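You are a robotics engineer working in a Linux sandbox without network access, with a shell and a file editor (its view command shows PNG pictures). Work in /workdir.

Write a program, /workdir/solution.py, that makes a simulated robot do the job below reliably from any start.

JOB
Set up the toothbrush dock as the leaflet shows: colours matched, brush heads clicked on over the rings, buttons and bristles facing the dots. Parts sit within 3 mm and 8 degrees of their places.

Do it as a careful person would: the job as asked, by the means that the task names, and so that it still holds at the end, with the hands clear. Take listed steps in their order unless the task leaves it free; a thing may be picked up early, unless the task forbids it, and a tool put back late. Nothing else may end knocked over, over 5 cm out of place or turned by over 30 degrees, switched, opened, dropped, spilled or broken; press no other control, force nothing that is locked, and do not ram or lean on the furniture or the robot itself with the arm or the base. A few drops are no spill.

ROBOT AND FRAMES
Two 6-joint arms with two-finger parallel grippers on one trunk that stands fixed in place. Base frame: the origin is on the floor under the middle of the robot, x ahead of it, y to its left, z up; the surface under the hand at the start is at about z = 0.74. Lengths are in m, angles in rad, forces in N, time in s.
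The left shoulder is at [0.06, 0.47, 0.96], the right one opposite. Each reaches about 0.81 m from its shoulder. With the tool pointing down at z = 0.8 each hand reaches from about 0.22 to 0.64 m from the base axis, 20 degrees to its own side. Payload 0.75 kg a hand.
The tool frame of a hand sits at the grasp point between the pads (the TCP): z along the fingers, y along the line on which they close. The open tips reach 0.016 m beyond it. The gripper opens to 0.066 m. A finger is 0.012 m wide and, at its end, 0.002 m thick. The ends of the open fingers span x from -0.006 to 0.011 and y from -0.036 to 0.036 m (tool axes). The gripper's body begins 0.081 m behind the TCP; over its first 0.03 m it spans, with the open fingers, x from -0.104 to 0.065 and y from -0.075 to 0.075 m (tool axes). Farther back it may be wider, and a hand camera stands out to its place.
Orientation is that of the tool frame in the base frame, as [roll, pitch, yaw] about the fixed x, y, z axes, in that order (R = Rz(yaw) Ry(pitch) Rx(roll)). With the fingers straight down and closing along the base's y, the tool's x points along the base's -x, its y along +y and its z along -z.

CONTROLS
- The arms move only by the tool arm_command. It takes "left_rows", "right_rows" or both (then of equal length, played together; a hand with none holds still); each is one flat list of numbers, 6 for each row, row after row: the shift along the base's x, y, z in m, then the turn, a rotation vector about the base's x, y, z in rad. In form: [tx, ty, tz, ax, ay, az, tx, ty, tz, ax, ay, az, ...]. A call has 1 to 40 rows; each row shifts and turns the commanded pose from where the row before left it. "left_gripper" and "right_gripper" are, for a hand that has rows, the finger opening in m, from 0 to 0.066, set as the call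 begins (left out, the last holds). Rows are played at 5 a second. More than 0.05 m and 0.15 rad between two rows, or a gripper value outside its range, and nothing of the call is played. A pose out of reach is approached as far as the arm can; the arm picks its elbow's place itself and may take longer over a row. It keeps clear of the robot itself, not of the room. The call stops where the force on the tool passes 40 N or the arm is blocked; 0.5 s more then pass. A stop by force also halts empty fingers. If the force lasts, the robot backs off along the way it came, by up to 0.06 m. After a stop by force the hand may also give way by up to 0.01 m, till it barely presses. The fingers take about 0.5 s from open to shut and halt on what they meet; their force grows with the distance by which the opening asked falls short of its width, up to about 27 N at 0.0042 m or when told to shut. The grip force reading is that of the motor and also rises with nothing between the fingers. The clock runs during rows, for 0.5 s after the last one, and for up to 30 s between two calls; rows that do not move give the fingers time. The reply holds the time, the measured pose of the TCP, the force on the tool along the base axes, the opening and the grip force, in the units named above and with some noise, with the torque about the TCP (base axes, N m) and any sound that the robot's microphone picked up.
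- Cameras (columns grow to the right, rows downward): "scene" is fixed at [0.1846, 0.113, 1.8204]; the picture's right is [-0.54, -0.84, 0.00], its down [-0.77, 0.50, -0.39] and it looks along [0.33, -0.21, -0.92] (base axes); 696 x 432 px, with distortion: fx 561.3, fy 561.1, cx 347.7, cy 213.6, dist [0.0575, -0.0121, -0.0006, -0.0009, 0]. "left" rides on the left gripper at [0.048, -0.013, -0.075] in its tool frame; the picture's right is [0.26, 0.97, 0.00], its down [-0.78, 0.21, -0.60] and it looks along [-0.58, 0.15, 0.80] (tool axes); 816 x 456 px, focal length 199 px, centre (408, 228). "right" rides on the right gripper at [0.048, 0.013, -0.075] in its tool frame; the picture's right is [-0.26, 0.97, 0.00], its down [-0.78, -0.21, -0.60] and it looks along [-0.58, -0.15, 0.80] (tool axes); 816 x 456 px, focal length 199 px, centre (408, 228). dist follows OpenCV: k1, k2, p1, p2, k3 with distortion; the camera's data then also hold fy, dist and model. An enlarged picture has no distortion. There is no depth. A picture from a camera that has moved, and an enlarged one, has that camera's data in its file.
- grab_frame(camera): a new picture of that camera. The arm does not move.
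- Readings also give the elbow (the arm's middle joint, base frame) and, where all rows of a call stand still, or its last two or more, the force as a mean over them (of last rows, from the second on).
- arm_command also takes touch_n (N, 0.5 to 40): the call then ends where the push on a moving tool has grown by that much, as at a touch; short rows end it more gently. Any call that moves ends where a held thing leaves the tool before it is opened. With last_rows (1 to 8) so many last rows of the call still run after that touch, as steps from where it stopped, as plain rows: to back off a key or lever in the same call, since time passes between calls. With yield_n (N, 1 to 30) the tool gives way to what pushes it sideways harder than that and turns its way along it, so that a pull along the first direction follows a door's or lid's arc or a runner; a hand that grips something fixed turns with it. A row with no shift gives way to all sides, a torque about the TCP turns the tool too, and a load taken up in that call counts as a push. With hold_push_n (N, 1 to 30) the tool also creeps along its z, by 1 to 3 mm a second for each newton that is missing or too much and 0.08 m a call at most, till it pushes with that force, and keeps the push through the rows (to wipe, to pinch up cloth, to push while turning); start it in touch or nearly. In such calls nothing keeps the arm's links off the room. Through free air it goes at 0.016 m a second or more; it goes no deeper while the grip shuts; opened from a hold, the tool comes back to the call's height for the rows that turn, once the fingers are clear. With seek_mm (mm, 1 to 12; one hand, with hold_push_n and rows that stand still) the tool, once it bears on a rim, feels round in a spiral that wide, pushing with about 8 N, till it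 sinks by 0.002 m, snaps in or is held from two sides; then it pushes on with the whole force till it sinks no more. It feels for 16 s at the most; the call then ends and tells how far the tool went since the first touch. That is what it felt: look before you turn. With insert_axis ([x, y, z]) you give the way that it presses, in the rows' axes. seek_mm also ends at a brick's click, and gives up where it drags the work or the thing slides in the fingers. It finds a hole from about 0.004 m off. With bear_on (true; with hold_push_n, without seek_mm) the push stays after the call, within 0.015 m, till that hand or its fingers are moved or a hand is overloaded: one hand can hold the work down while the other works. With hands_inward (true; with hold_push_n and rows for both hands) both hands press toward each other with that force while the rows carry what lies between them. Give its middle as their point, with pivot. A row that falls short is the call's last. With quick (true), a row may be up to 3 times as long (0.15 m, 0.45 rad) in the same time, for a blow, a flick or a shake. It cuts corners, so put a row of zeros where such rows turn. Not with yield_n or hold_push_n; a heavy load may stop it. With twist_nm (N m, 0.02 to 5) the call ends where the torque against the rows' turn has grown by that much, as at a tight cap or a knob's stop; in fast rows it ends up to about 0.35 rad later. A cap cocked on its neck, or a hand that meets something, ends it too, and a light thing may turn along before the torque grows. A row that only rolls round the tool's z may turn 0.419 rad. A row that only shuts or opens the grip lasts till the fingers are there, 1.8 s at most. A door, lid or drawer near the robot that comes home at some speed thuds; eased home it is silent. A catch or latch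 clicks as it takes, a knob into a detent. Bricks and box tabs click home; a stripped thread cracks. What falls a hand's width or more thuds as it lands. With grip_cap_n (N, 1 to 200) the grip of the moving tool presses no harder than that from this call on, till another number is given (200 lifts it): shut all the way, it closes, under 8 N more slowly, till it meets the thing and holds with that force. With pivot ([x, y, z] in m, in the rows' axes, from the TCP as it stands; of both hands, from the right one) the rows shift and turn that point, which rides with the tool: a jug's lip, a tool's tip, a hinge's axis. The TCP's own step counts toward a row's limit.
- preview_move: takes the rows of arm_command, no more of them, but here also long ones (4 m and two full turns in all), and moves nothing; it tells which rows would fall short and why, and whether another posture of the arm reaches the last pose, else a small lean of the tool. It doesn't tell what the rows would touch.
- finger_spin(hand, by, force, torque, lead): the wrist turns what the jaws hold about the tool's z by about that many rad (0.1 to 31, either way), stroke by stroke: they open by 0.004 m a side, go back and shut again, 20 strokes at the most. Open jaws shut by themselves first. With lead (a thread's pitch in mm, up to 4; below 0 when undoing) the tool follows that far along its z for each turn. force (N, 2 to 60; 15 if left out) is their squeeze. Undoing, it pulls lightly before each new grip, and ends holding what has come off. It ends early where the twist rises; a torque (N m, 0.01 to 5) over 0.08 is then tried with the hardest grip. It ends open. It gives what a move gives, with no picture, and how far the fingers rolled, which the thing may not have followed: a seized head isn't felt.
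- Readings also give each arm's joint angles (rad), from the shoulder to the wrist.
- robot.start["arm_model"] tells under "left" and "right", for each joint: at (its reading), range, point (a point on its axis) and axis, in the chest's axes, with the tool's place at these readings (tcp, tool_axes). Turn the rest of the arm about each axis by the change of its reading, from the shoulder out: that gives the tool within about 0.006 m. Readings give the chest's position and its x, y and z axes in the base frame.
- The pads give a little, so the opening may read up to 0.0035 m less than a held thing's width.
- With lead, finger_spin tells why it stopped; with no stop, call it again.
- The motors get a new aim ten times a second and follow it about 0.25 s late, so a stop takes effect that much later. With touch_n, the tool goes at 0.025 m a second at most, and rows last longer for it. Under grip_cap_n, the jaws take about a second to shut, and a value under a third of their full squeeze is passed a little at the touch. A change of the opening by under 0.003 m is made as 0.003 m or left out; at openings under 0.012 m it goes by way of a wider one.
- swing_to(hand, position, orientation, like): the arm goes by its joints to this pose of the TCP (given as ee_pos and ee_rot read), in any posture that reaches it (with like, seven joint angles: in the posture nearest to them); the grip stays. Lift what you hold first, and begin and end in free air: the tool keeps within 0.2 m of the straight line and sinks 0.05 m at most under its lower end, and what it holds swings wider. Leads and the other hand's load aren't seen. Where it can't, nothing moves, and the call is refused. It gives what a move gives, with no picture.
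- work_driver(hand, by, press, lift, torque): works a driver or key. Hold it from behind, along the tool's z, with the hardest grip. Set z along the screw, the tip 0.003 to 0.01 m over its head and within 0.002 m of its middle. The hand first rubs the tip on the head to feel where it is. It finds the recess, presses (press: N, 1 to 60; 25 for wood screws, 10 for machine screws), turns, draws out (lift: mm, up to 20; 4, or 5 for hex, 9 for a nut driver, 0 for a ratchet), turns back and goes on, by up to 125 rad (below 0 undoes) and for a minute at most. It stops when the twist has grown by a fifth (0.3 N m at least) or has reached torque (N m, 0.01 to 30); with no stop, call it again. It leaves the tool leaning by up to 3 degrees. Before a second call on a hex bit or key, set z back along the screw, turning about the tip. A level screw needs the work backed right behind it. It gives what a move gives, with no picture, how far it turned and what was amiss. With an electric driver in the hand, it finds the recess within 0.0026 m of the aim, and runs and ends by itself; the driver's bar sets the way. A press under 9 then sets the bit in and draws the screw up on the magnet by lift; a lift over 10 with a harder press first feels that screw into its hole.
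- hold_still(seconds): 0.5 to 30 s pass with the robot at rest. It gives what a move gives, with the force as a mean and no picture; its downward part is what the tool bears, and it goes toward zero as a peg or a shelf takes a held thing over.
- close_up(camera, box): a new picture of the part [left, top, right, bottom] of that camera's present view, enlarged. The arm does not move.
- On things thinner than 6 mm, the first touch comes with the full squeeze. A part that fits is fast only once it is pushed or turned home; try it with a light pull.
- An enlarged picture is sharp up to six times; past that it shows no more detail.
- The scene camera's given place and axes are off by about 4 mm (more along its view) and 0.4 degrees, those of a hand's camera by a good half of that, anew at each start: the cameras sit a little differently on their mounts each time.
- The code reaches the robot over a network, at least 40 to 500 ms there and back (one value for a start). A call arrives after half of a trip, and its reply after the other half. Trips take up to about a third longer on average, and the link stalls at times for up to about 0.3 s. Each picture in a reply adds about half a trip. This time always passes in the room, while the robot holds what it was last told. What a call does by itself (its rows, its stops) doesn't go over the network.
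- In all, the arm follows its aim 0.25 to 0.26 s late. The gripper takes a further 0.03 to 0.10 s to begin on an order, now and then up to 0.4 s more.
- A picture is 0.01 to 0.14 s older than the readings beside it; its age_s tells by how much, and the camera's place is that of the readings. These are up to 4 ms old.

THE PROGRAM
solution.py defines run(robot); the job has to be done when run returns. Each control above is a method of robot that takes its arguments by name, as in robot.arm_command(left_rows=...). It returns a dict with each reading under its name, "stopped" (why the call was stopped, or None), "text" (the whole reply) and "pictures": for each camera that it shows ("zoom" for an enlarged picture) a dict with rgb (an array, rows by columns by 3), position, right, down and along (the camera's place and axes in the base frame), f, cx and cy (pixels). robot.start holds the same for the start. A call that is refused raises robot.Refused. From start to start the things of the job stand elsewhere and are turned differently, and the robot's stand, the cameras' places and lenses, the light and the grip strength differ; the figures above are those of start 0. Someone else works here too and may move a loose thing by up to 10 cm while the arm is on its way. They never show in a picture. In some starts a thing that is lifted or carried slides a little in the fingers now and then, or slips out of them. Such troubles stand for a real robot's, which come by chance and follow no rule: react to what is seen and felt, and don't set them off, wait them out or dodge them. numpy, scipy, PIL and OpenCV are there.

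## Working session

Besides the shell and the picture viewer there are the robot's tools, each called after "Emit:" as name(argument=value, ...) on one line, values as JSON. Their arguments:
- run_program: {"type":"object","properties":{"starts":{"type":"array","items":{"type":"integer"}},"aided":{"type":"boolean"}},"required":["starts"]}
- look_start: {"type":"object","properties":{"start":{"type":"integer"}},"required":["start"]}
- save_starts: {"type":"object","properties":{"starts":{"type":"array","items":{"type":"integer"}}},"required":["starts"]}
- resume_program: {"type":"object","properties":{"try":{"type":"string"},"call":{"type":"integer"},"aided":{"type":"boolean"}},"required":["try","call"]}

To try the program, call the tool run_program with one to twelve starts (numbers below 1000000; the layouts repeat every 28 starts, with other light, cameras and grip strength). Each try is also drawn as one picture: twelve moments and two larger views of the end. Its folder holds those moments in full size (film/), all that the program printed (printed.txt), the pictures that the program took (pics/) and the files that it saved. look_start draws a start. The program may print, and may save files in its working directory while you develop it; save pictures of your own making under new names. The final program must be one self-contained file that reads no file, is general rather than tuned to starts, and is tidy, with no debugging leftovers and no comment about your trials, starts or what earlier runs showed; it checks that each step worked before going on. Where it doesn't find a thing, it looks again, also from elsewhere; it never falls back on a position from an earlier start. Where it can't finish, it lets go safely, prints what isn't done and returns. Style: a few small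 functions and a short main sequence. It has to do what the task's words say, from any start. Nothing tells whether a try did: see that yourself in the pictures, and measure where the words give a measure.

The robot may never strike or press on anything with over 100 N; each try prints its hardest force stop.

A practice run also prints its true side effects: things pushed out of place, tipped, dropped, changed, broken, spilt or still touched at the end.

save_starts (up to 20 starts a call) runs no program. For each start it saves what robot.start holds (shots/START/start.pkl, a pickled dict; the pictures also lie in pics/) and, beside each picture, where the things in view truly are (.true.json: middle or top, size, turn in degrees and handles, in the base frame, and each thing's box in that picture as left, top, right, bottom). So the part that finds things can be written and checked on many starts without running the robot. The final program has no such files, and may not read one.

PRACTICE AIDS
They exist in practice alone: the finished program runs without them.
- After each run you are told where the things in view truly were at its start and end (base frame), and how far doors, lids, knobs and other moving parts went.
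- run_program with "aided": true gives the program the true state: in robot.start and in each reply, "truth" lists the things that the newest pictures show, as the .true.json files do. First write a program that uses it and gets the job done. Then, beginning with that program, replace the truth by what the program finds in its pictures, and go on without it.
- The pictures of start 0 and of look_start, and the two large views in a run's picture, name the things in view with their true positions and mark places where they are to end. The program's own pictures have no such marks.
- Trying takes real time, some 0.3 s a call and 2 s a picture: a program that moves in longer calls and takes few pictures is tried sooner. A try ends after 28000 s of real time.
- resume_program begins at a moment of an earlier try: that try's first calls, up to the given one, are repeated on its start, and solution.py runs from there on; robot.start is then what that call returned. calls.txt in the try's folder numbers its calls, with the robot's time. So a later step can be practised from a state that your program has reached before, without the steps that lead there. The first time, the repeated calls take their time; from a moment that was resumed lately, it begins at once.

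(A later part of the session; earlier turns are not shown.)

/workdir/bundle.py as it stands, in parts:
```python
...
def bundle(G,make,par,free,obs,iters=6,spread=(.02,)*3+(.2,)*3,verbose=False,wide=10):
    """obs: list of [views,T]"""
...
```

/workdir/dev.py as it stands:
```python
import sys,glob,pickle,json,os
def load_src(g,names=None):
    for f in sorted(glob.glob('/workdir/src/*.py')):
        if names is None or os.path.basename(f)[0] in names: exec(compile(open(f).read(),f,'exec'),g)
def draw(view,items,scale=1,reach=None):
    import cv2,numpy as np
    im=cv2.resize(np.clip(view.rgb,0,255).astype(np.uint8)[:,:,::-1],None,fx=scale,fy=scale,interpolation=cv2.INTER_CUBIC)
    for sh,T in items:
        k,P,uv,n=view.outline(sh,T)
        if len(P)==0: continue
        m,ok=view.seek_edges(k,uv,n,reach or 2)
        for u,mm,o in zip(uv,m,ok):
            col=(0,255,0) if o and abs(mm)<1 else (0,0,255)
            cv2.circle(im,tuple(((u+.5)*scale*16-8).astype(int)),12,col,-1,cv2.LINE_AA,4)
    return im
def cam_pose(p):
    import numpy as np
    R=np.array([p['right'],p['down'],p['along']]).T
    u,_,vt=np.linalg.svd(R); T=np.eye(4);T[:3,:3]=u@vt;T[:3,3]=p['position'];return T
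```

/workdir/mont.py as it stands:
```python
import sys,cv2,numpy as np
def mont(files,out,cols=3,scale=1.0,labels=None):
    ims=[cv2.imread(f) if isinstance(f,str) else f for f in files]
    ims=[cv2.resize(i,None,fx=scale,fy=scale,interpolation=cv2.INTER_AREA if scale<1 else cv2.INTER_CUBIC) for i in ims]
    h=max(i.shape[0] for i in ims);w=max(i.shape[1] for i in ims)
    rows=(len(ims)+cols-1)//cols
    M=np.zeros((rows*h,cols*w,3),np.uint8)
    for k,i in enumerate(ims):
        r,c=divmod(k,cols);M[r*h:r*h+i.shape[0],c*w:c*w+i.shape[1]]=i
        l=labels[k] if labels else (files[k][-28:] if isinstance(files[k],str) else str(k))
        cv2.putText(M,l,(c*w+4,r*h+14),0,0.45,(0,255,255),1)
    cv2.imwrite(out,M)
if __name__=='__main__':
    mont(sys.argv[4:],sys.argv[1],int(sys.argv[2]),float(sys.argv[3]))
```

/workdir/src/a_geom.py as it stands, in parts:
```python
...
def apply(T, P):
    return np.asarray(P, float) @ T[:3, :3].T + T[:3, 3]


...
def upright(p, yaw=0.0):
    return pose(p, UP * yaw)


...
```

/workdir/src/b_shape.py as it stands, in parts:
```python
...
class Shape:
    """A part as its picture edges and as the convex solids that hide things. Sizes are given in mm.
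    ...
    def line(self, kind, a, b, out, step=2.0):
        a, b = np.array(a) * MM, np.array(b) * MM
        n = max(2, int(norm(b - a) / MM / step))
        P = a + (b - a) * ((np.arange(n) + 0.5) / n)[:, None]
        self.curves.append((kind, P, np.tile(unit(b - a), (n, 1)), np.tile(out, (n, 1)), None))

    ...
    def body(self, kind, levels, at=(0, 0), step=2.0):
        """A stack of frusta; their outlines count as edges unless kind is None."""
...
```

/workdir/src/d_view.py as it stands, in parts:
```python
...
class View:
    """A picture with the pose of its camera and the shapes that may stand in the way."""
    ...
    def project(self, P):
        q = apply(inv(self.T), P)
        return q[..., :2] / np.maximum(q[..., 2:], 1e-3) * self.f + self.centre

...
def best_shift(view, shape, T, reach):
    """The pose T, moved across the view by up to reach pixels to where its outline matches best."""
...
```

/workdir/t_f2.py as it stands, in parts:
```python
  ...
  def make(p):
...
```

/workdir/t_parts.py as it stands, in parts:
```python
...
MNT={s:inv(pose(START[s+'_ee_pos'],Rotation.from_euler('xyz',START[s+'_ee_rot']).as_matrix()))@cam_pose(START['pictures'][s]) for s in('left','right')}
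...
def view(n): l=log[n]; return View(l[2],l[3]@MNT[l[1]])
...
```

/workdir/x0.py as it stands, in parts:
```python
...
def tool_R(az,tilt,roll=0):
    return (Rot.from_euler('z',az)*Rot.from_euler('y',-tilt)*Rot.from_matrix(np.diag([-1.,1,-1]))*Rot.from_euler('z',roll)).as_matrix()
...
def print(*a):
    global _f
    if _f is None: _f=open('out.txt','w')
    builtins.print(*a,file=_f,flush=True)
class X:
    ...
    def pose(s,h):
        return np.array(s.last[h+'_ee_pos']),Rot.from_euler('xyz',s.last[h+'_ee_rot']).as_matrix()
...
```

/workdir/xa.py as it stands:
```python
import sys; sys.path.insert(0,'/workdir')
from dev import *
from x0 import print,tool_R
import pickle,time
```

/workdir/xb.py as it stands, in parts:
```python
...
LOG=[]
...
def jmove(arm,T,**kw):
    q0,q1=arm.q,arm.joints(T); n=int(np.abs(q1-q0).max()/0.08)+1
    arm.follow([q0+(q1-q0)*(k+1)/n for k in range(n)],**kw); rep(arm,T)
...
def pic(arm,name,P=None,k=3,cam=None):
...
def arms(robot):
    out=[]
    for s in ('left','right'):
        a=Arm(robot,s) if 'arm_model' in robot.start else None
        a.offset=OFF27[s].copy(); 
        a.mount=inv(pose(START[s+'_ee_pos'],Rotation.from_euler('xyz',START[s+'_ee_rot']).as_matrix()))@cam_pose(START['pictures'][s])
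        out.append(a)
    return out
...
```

View /workdir/v/a.png

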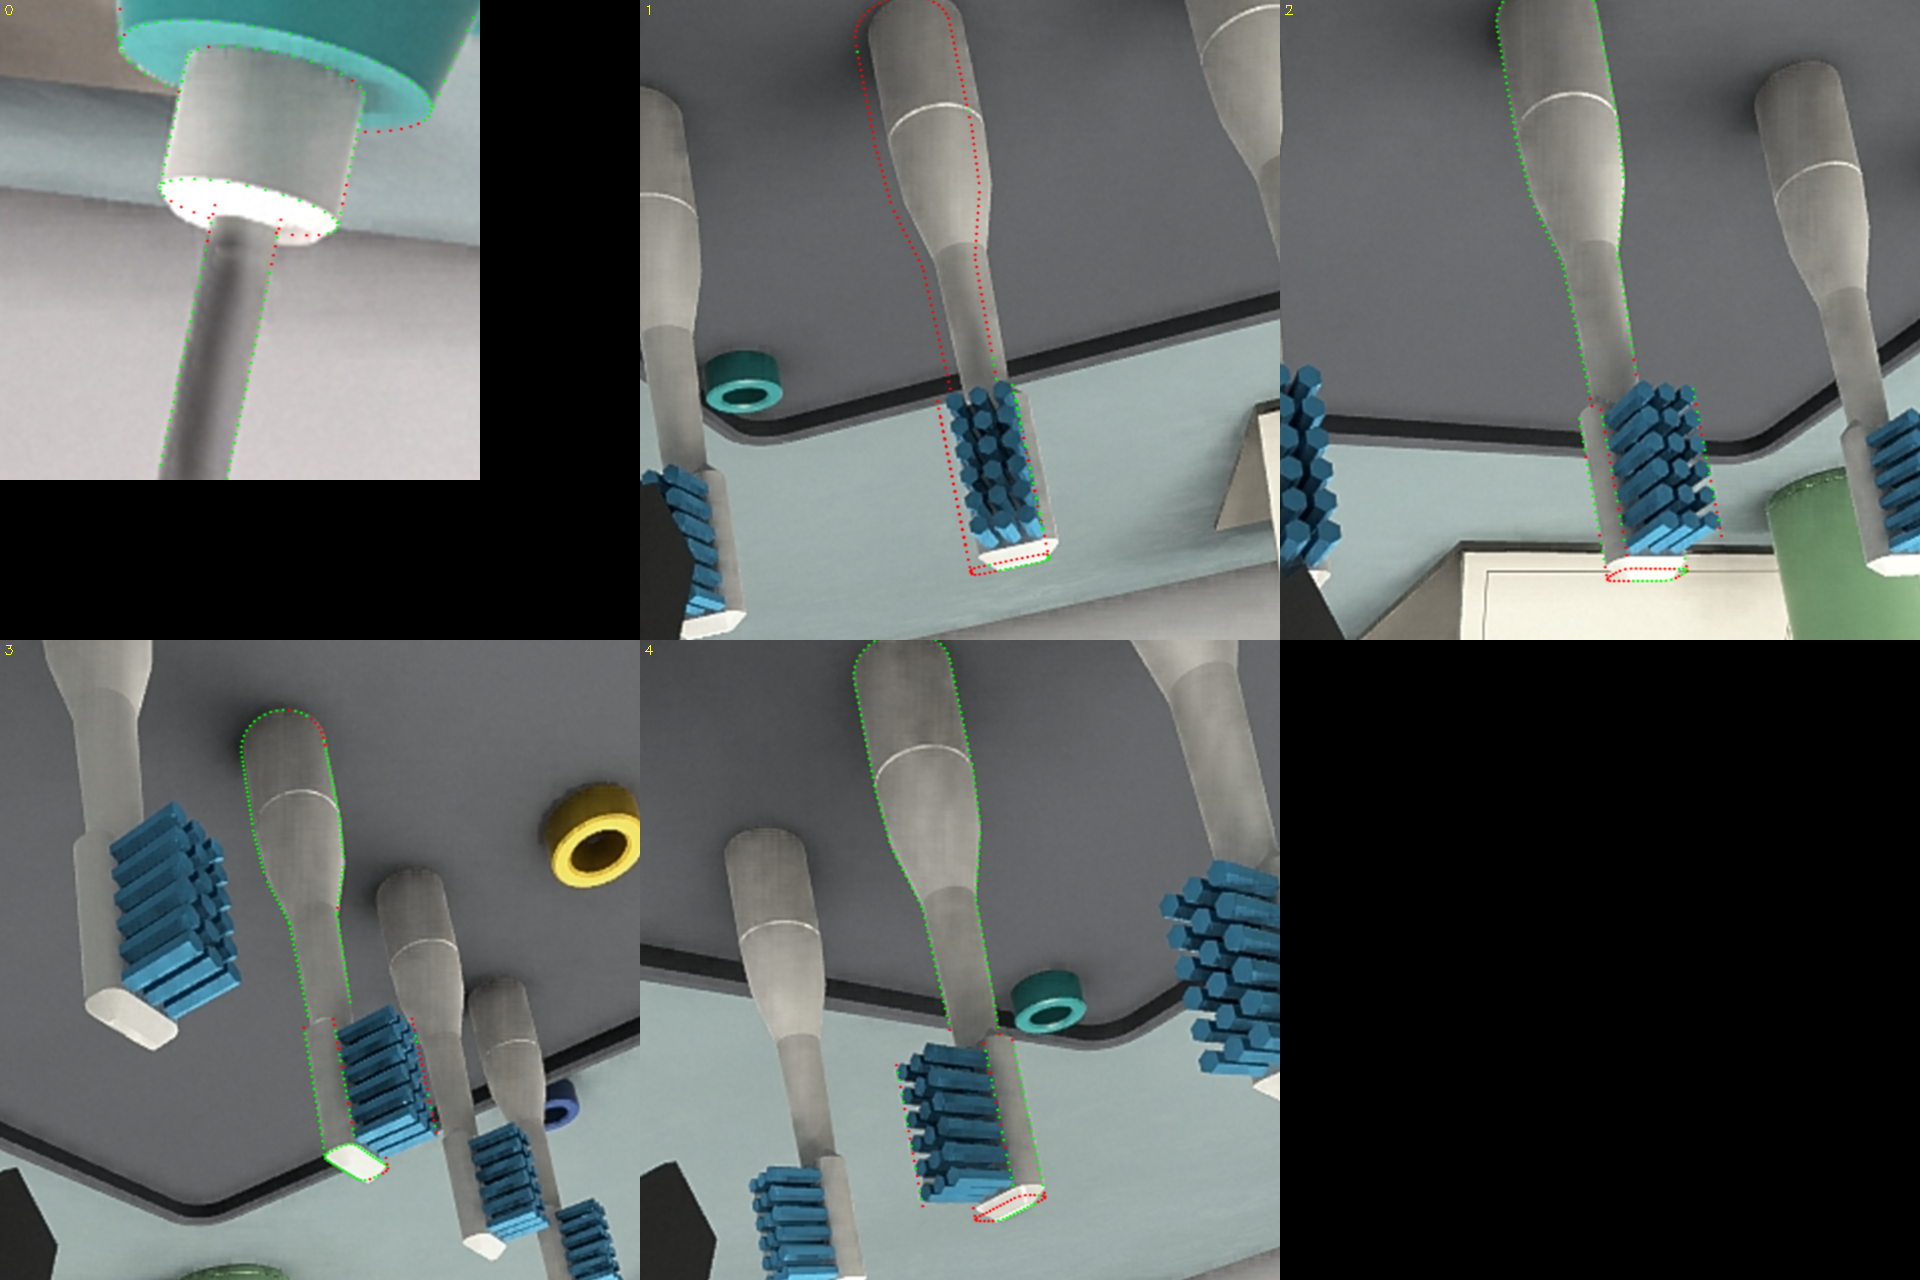

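```bash
cd /workdir && cat > t_p2.py <<'EOF'
from t_parts import *
import t_parts
G=vars(t_parts); ims=[]
def go(make,par,T0,groups,fixed,reach=30,wide=8):
    obs=[]
    for g in groups:
        vs=[view(n) for n in g.split()]; sh=make(par); T,sc=best_shift(vs[0],sh,T0,reach); T,share=fit(vs,sh,T,(.004,)*3+(.02,)*3,reach=(10,8,6,4,3)); obs.append([vs,T])
    par=bundle(G,make,par,[k for k in par if k not in fixed],obs,8,wide=wide,spread=(.004,)*3+(.02,)*3)
    for vs,T in obs: print(gap(T0,T)*1e3)
    return [draw(vs[0],[(make(par),T)]) for vs,T in obs]
def ring(p):
    s=Shape(); s.body('pink',[(0,8.75),(7.5,8.75)],step=.7); s.rim('pink',(p['z0'],8.75),half=1,step=.7); s.rim('pink',(p['z1'],8.75),half=-1,step=.7)
    s.solids=[]
    s.rim('dark',(p['z2'],p['ri']),step=.7); return s
ims+=go(ring,dict(z0=.4,z1=7.6,z2=7.4,ri=5.4),upright((0.416,-0.5,0.74)),('r0','r1'),('z0',),40)
def timer(p):
    s=Shape(); s.body('orange',[(0,10),(p['z1'],10)],step=1); s.body('orange',[(p['z2'],10),(p['z3'],10)],step=1)
    s.rim('orange',(0.5,10),half=1,step=1);s.rim('orange',(p['z2'],10),half=1,step=1); s.rim('orange',(p['z3'],10),half=-1,step=1); return s
ims+=go(timer,dict(z1=10,z2=70,z3=79.5),upright((0.427,0.254,0.745)),('t0','t1'),(),30)
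def beaker(p):
    s=Shape(); s.body('green',[(0,p['r0']),(82,25)],step=2); s.rim('green',(p['z0'],p['r0']),half=1); s.rim('any',(82,25)); s.rim('dark',(82,p['ri'])); return s
ims+=go(beaker,dict(r0=25,z0=0,ri=22.5),upright((0.634,-0.192,0.74)),('k0',),('z0',))
def dock(p):
    s=Shape()
    s.rim('light',(p['pz'],p['L'],p['W'],p['pr']),half=-1,step=4)
    s.rim('light',(p['pz0'],p['L'],p['W'],p['pr']),half=1,step=4)
    s.body(None,[(0,148,44,20),(20,148,44,20)])
    for i,c in enumerate(('teal','pink','blue','yellow')):
        s.rim(c,(p['dz'],p['dr']),(p['dx']+44*i,p['dy']),step=1)
        at=(p['sx']+44*i,p['sy'])
        s.rim('dark',(p['iz'],p['a'],p['b'],p['r']),at,step=1.5)
        s.rim('light',(p['sz'],p['oa'],p['ob'],p['orr']),at,step=1.5)
        s.body(None,[(18,17.,15.,12),(40,17.,15.,12)],at)
    for k in 'tb':
        at=(p[k+'x'],p[k+'y'])
        s.rim('dark',(p[k+'iz'],p[k+'r']),at,step=1.5); s.rim('light',(p[k+'z'],p[k+'or']),at,step=1.5)
    return s
par=dict(L=148,W=44,pr=20,pz=20.8,pz0=5,dz=22.5,dx=-86,dy=-26,dr=6,sx=-86,sy=6,sz=42,iz=41,a=13.6,b=11.6,r=8.6,oa=17.2,ob=15.2,orr=12,tx=-126,ty=6,tz=36.3,tiz=35.5,tr=10.75,tor=13.7,bx=110,by=0,bz=30,biz=29,br=26,bor=28.7)
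ims+=go(dock,par,upright((0.424,-0.041,TABLE),-137*DEG),['d%d d%d'%(i,i+1) for i in range(0,10,2)],('sz','L','W'),30,5)[:4]
mont(ims,'v/a.png',3,.75)
EOF
python3 t_p2.py
```

```text
res 0.22 z1=7.47(0.04) z2=7.29(0.03) ri=5.30(0.01)
[-1.1  -2.11 -0.71 -0.3   9.24 -9.13]
[  1.36  -2.     0.12  -8.73 -23.81 -10.23]
res 0.18 z1=10.00(1.26) z2=69.51(0.18) z3=80.22(0.16)
[ 2.72  1.5  -1.08 -0.65 -6.18  6.28]
[  1.75   0.32  -0.23   7.07 -38.38   1.08]
res 0.29 r0=25.15(0.09) ri=22.23(0.04)
[ -0.31  -2.48  -1.65  -0.05  -4.94 -11.02]
res 0.16 pr=20.38(0.08) pz=19.68(0.03) pz0=4.91(0.29) dz=22.62(0.03) dx=-86.02(0.05) dy=-26.02(0.02) dr=6.02(0.01) sx=-85.97(0.05) sy=5.97(0.02) iz=41.40(0.01) a=13.53(0.01) b=11.51(0.01) r=8.09(0.03) oa=17.13(0.01) ob=15.10(0.01) orr=11.62(0.03) tx=-125.81(0.07) ty=5.97(0.03) tz=36.31(0.06) tiz=35.52(0.06) tr=10.42(0.02) tor=13.81(0.02) bx=109.96(0.04) by=0.01(0.02) bz=30.11(0.05) biz=29.40(0.05) br=25.48(0.01) bor=28.92(0.02)
[-1.83 -2.64 -2.09 -3.4   2.69 -7.65]
[ 0.1  -0.64 -2.08  0.14  0.99 -7.79]
[-0.21 -1.33 -2.09 -4.55  1.64 -9.96]
[-0.74 -0.26 -1.54 -2.57 -0.32 -6.89]
[ -1.36  -1.24  -2.01  -0.41  -0.32 -13.31]
```

View /workdir/v/a.png

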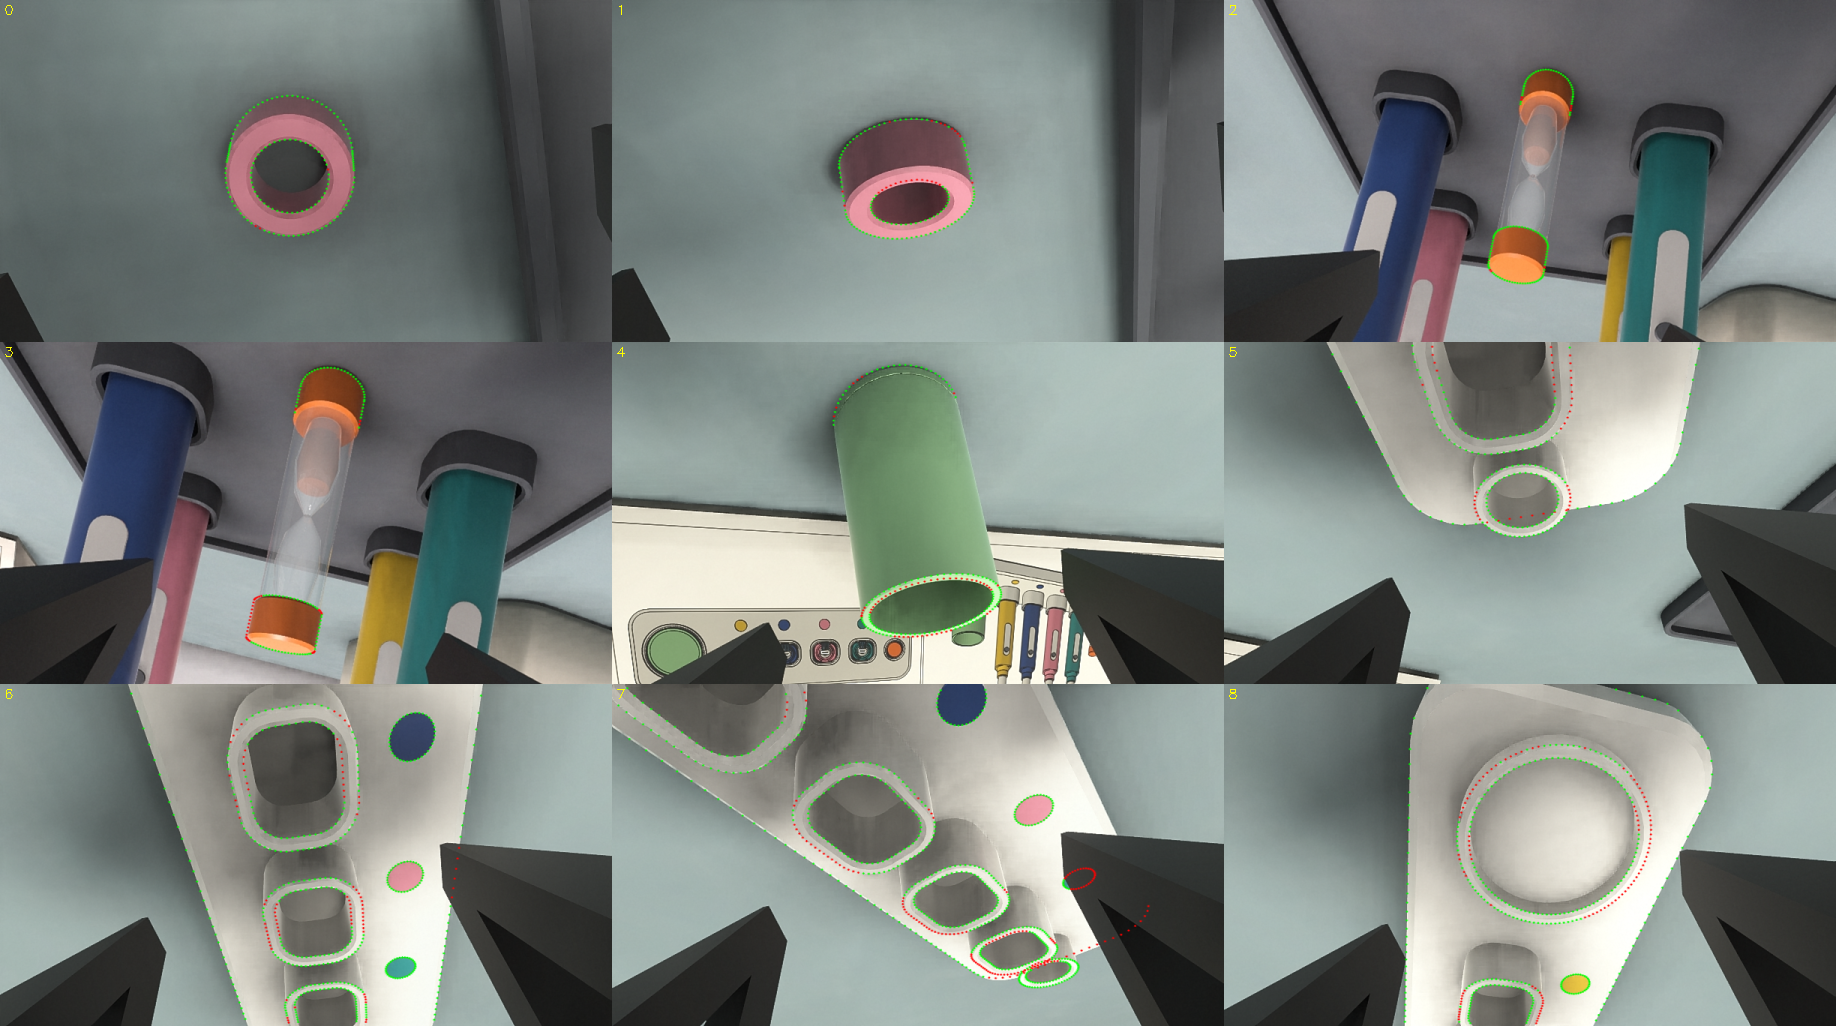

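```bash
cd /workdir
cat > solution.py <<'EOF'
exec(open('/workdir/xa.py').read()); load_src(globals(),'abde'); exec(open('/workdir/xb.py').read())
def run(robot):
    L,R=arms(robot)
    jmove(R,pose((0.36,-0.25,1.08),tool_R(75*DEG,55*DEG)))
    P=np.array([0.40,0.0,1.0])
    for i,roll in enumerate((0,90,180,-90)):
        jmove(L,pose(P,tool_R(-90*DEG,0,(roll-45)*DEG))@pose(turn=(0,0,45*DEG)) if roll!=180 else pose(P,tool_R(90*DEG,0)),opening=0.066 if i<2 else 0.022)
        pic(R,'g%d'%i,P+[0,0,.11],1.5); LOG[-1]+=(L.tool,L.width,L.q); pic(R,'s%d'%i,P+[0,0,.11],3,cam='scene'); LOG[-1]+=(L.tool,L.width,L.q)
    pic(R,'z')
EOF
```

```text
(no output)
```

Emit:
run_program(starts=[27], aided=true)

```text
start 27: the program ran to its end; ended at 38 s after 15 calls; force stops 0; side effects: none; picture: runs/016_start27/film.png
truly, at the start (base frame, m): toothbrush dock middle [0.424, -0.041, 0.761], turned -137.0 degrees; teal toothbrush handle middle [0.429, 0.311, 0.82], turned -78.0 degrees; teal marker ring middle [0.556, -0.453, 0.749], turned -153.0 degrees; pink toothbrush handle middle [0.52, 0.217, 0.82], turned -78.0 degrees; pink marker ring middle [0.416, -0.5, 0.744], turned 35.0 degrees; blue toothbrush handle middle [0.451, 0.203, 0.82], turned -78.0 degrees; blue marker ring middle [0.48, -0.237, 0.744], turned 98.0 degrees; yellow toothbrush handle middle [0.498, 0.325, 0.82], turned -78.0 degrees; yellow marker ring middle [0.434, -0.336, 0.749], turned 130.0 degrees; rinse beaker middle [0.634, -0.192, 0.781], turned 41.0 degrees; sand timer middle [0.427, 0.254, 0.785], turned 30.0 degrees; brush head middle [0.468, -0.299, 0.785], turned -90.0 degrees; brush head middle [0.468, -0.343, 0.785], turned -90.0 degrees; brush head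 middle [0.468, -0.387, 0.785], turned -90.0 degrees; brush head middle [0.468, -0.431, 0.785], turned -90.0 degrees; brush head tray middle [0.465, -0.365, 0.749], turned -90.0 degrees
truly, at the end (base frame, m): toothbrush dock middle [0.424, -0.041, 0.761], turned -137.0 degrees; teal toothbrush handle middle [0.429, 0.311, 0.82], turned -78.0 degrees; teal marker ring middle [0.556, -0.453, 0.749], turned -153.0 degrees; pink toothbrush handle middle [0.52, 0.217, 0.82], turned -78.0 degrees; pink marker ring middle [0.416, -0.5, 0.744], turned 35.0 degrees; blue toothbrush handle middle [0.451, 0.203, 0.82], turned -78.0 degrees; blue marker ring middle [0.48, -0.237, 0.744], turned 98.0 degrees; yellow toothbrush handle middle [0.498, 0.325, 0.82], turned -78.0 degrees; yellow marker ring middle [0.434, -0.336, 0.749], turned 130.0 degrees; rinse beaker middle [0.634, -0.192, 0.781], turned 41.0 degrees; sand timer middle [0.427, 0.254, 0.785], turned 30.0 degrees; brush head middle [0.468, -0.299, 0.785], turned -90.0 degrees; brush head middle [0.468, -0.343, 0.785], turned -90.0 degrees; brush head middle [0.468, -0.387, 0.785], turned -90.0 degrees; brush head middle [0.468, -0.431, 0.785], turned -90.0 degrees; handle tray middle [0.435, 0.256, 0.748], turned -78.0 degrees
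```

```bash
cd /workdir && cut -c1-170 runs/016_start27/out.txt; cat > t_g.py <<'EOF'
from t_parts import *
log=pickle.load(open('runs/016_start27/log.pkl','rb'))
ims=[]
for l in log:
    if l[0][0]!='g': continue
    v=View(l[2],l[3]@MNT[l[1]]); T=l[7]; im=cv2.resize(l[2]['rgb'][:,:,::-1],None,fx=1.6,fy=1.6,interpolation=cv2.INTER_CUBIC)
    im=(255*(im/255.)**.6).astype(np.uint8)
    e=apply(inv(T),v.eye); ax=0 if abs(e[1])>abs(e[0]) else 1
    for a in range(-120,121,20):
        for z in range(20,-281,-20):
            p=np.zeros(3); p[ax]=a; p[2]=z; u=(v.project(apply(T,p*MM))*1.6).astype(int)
            cv2.circle(im,tuple(u),2 if a%100 or z%100 else 4,(0,255,255) if a>0 else (0,0,255) if a==0 else (255,255,0),-1)
    print(l[0],'xy'[ax],e*1e3)
    ims.append(im[::-1,::-1][:,250:1050].copy())
mont(ims,'v/a.png',2)
EOF
python3 t_g.py
```

```text
 right at [ 0.3594 -0.25    1.0748] err [ -0.5503   0.0217  -5.194  -16.963    4.0584  -0.0953] F [4.2 0.4 1.2] w 0.066 None []
 left at [0.3887 0.0148 0.9751] err [-11.3034  14.7606 -24.9065  17.0493   4.3488  -1.2561] F [ 1.1 -2.8  0.3] w 0.066 None []
 left at [0.387  0.0193 0.9904] err [-12.9722  19.3205  -9.5886   2.0804  21.453    1.2778] F [ 2.5 -3.4  0.5] w 0.066 None []
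 left at [0.3844 0.0212 0.9823] err [ -15.606    21.1601  -17.7317   15.2163   34.3444 -134.2848] F [ 5.3 -7.9  1.3] w 0.0217 None []
 left at [0.3856 0.0208 1.0018] err [-14.3791  20.7858   1.7967 -15.3176  25.0092  48.2411] F [ 0.5 -1.3  1.5] w 0.0217 None []
g0 y [-344.95  -65.35 -111.47]
g1 x [-66.02 351.01 -89.88]
g2 y [ 356.81   16.73 -102.75]
g3 x [  81.09 -350.44  -71.97]
```

View /workdir/v/a.png

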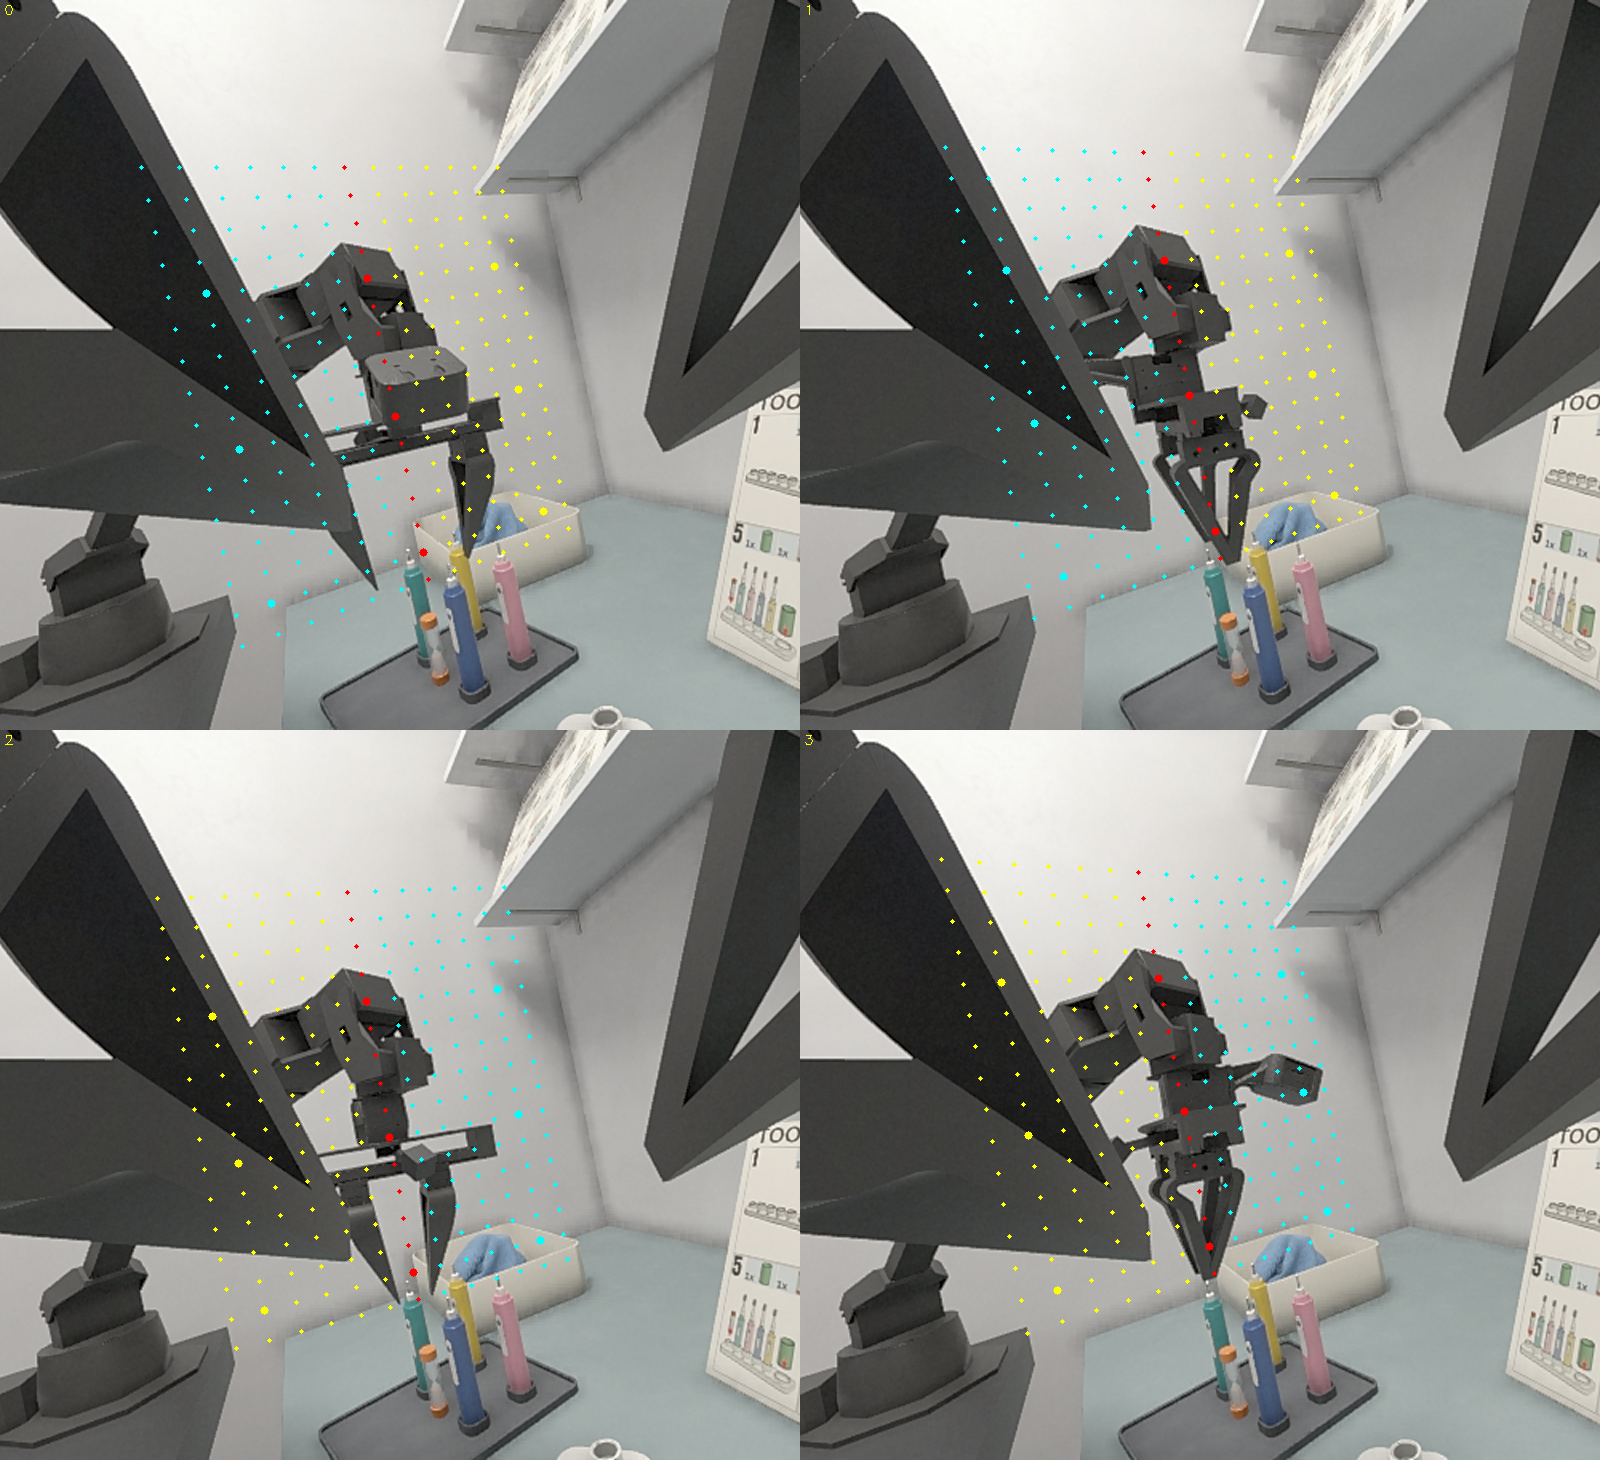

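```bash
cd /workdir && cat t_f2.py; ls runs/008_start27/*.png | head -30; cat > t_top.py <<'EOF'
from dev import *
load_src(globals(),'abd')
from mont import mont
ims=[]
for s in range(28):
    p=pickle.load(open(f'shots/{s}/start.pkl','rb'))['pictures']['scene']; v=View(p,cam_pose(p))
    X,Y=np.meshgrid(np.linspace(1.0,.2,220),np.linspace(.75,-.75,410),indexing='ij')
    uv=v.project(np.stack([X,Y,0*X+TABLE],-1)); im=cv2.remap(v.rgb,uv[...,0].astype('f4'),uv[...,1].astype('f4'),1).astype(np.uint8)[:,:,::-1].copy()
    for x in (.27,.7,.8): cv2.line(im,(0,int((1-x)/.8*220)),(410,int((1-x)/.8*220)),(0,255,255),1)
    ims.append(im)
mont(ims,'v/a.png',4)
EOF
python3 t_top.py
```

```text
from dev import *
from bundle import bundle
load_src(globals(),'abd')
from mont import mont
np.set_printoptions(precision=1,suppress=True,linewidth=170)
TINTS={}
def tv(p,r,h):
    Tt=pose(r[h+'_ee_pos'],Rotation.from_euler('xyz',r[h+'_ee_rot']).as_matrix())
    return View(p,inv(Tt)@cam_pose(p))
par=dict(tz=15.5,a0=-1.5,ay0=0,a1=-13,ay1=1,b0=8.5,c0=9,cy0=1.5,c1=20,cy1=14,d1=21,dy1=1)
def maker(w,h):
  def make(p):
    s=Shape()
    for sg in (-1,1):
        y=lambda d:sg*(w*500+d)
        near=(sg==1)==(h=='right')
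        if not near or w>0.04:
            s.line('dark',(p['a0'],y(p['ay0']),p['tz']),(p['a1'],y(p['ay1']),-45),(-1,0,0))
            s.line('dark',(p['a0'],y(p['ay0']),p['tz']),(p['b0'],y(p['ay0']),p['tz']),(0,0,1),step=1)
        elif w<0.015:
            s.line('dark',(p['b0'],y(p['ay0']),p['tz']),(p['d1'],y(p['dy1']),-35),(0,-sg,0))
        s.line('dark',(p['c0'],y(p['cy0']),p['tz']),(p['c1'],y(p['cy1']),-30),(1,sg,0))
    return s
  return make
obs=[];M=[]
for st in range(28):
    d=pickle.load(open(f'shots/{st}/start.pkl','rb'))
    for h in ('left','right'):
        v=tv(d['pictures'][h],d,h); obs.append([v,np.eye(4),h]); M.append(v.T[:3,3]*1e3)
print(np.array(M)[::2].mean(0),np.array(M)[::2].std(0),np.array(M)[1::2].mean(0),np.array(M)[1::2].std(0))
log=pickle.load(open('runs/008_start27/log.pkl','rb'))
P={l[1]:l for l in log if l[0]=='pic'}
# joint problem: groups of views share one mount
groups=[[(o[0],0.066,o[2])] for o in obs]
for h in ('left','right'):
    groups.append([(tv(P[f'{k}{h}{g}'][3],P[f'{k}{h}{g}'][4],h),P[f'{k}{h}{g}'][4][h+'_grip_width'],h) for g in (66,45,25,12) for k in 'fz'])
Ts=[np.eye(4) for g in groups]; free=list(par); sp=np.array([.0015]*3+[.004]*3)
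for it,reach in enumerate((14,10,8,6,4,3,3,2,2)):
    H=np.eye(len(free))*1e-2; G=np.zeros(len(free)); keep=[]; res=[]
    for g,T in zip(groups,Ts):
        A=[];B=[];m=[];w=[]
        for v,wd,h in g:
            mk=maker(wd,h); k,Q,uv,n=v.outline(mk(par),T)
            r=reach*(2 if v.f[0]>300 else 1)
            mm,ok=v.seek_edges(k,uv,n,r); m.append(mm); w.append(ok/(1+(mm/max(.7,r/3))**2)**2)
            A.append(np.array([((v.project(apply(moved(T,d),Q))-uv)*n).sum(1)/1e-5 for d in np.eye(6)*1e-5]).T)
            bb=[]
            for kk in free:
                u2=v.outline(mk({**par,kk:par[kk]+1e-4}),T)[2]; bb.append(((u2-uv)*n).sum(1)/1e-4 if len(u2)==len(uv) else 0*mm)
            B.append(np.array(bb).T)
        A,B,m,w=map(np.concatenate,(A,B,m,w))
        AA=(A.T*w)@A+np.diag(1/sp**2); AB=(A.T*w)@B; ga=(A.T*w)@m+gap(T,np.eye(4))/sp**2
        H+=(B.T*w)@B-AB.T@np.linalg.solve(AA,AB); G+=(B.T*w)@m-AB.T@np.linalg.solve(AA,ga); keep.append((AA,AB,ga)); res.append(np.median(np.abs(m)))
    d=np.linalg.solve(H,G)
    for k,x in zip(free,d): par[k]+=x
    Ts=[moved(T,np.linalg.solve(AA,ga-AB@d)) for T,(AA,AB,ga) in zip(Ts,keep)]
    print(it,np.median(res),res[-2:],np.abs(d).max())
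print({k:round(float(v),2) for k,v in par.items()})
E=np.array([gap(np.eye(4),T) for T in Ts])*1e3; print(E.mean(0),E.std(0)); print(E[-4:])
mont([draw(v,[(maker(w,h)(par),Ts[-1])]) for v,w,h in groups[-1][0:8:1]],'v/a.png',2)
runs/008_start27/film.png
runs/008_start27/fleft0.png
runs/008_start27/fleft12.png
runs/008_start27/fleft25.png
runs/008_start27/fleft45.png
runs/008_start27/fleft66.png
runs/008_start27/fright0.png
runs/008_start27/fright12.png
runs/008_start27/fright25.png
runs/008_start27/fright45.png
runs/008_start27/fright66.png
runs/008_start27/zleft0.png
runs/008_start27/zleft12.png
runs/008_start27/zleft25.png
runs/008_start27/zleft45.png
runs/008_start27/zleft66.png
runs/008_start27/zright0.png
runs/008_start27/zright12.png
runs/008_start27/zright25.png
runs/008_start27/zright45.png
runs/008_start27/zright66.png
```

View /workdir/v/a.png

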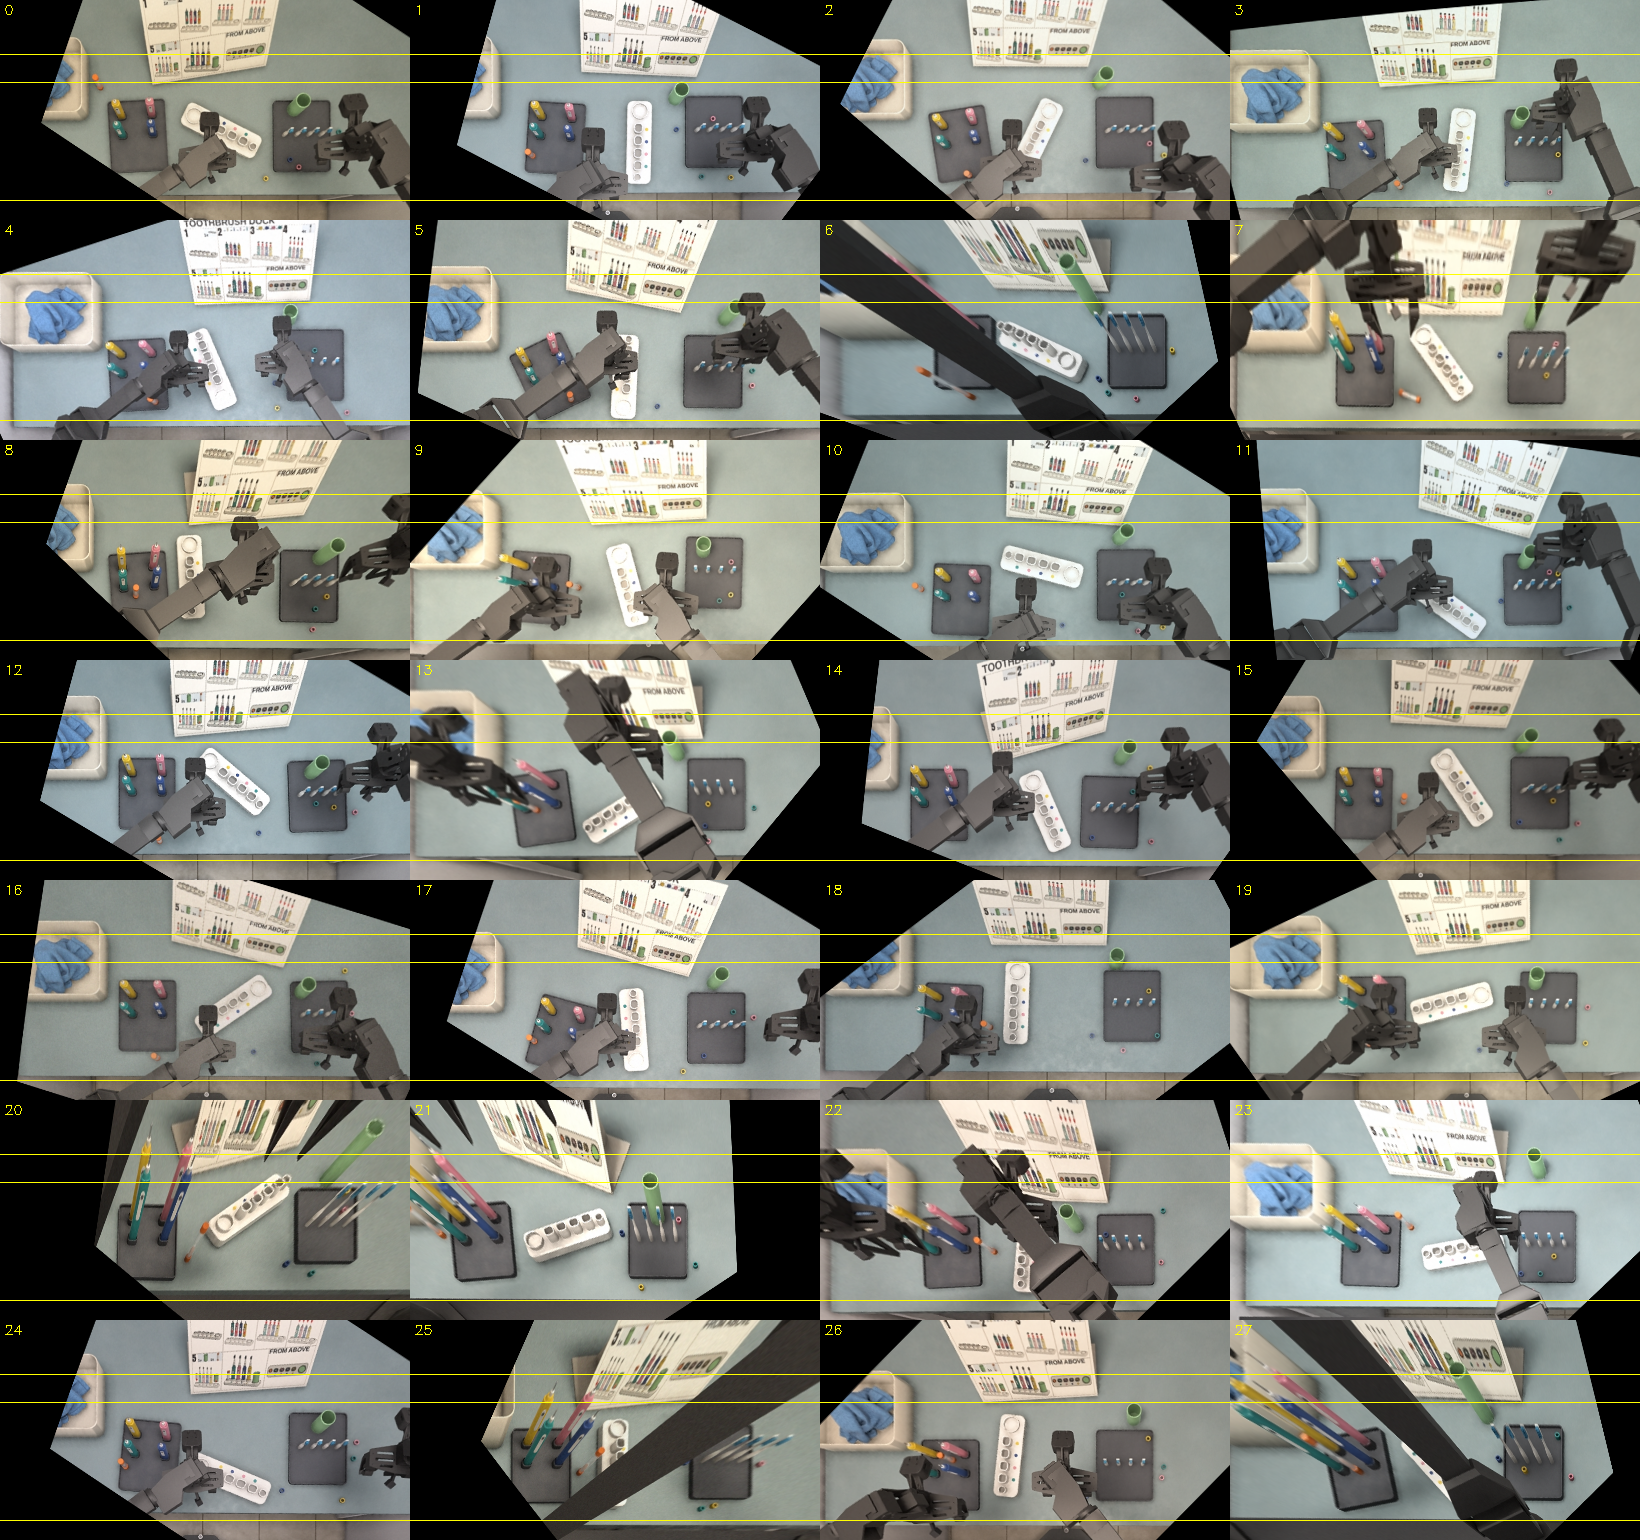

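```bash
cd /workdir && python3 - <<'EOF'
import cv2,numpy as np
from mont import mont
ims=[(255*(cv2.imread(f'runs/008_start27/{n}.png')/255.)**.6).astype(np.uint8) for n in ('fright66','zright66','fright25','zright25','fright12','zright12')]
mont(ims,'v/a.png',2)
EOF
```

```text
(no output)
```

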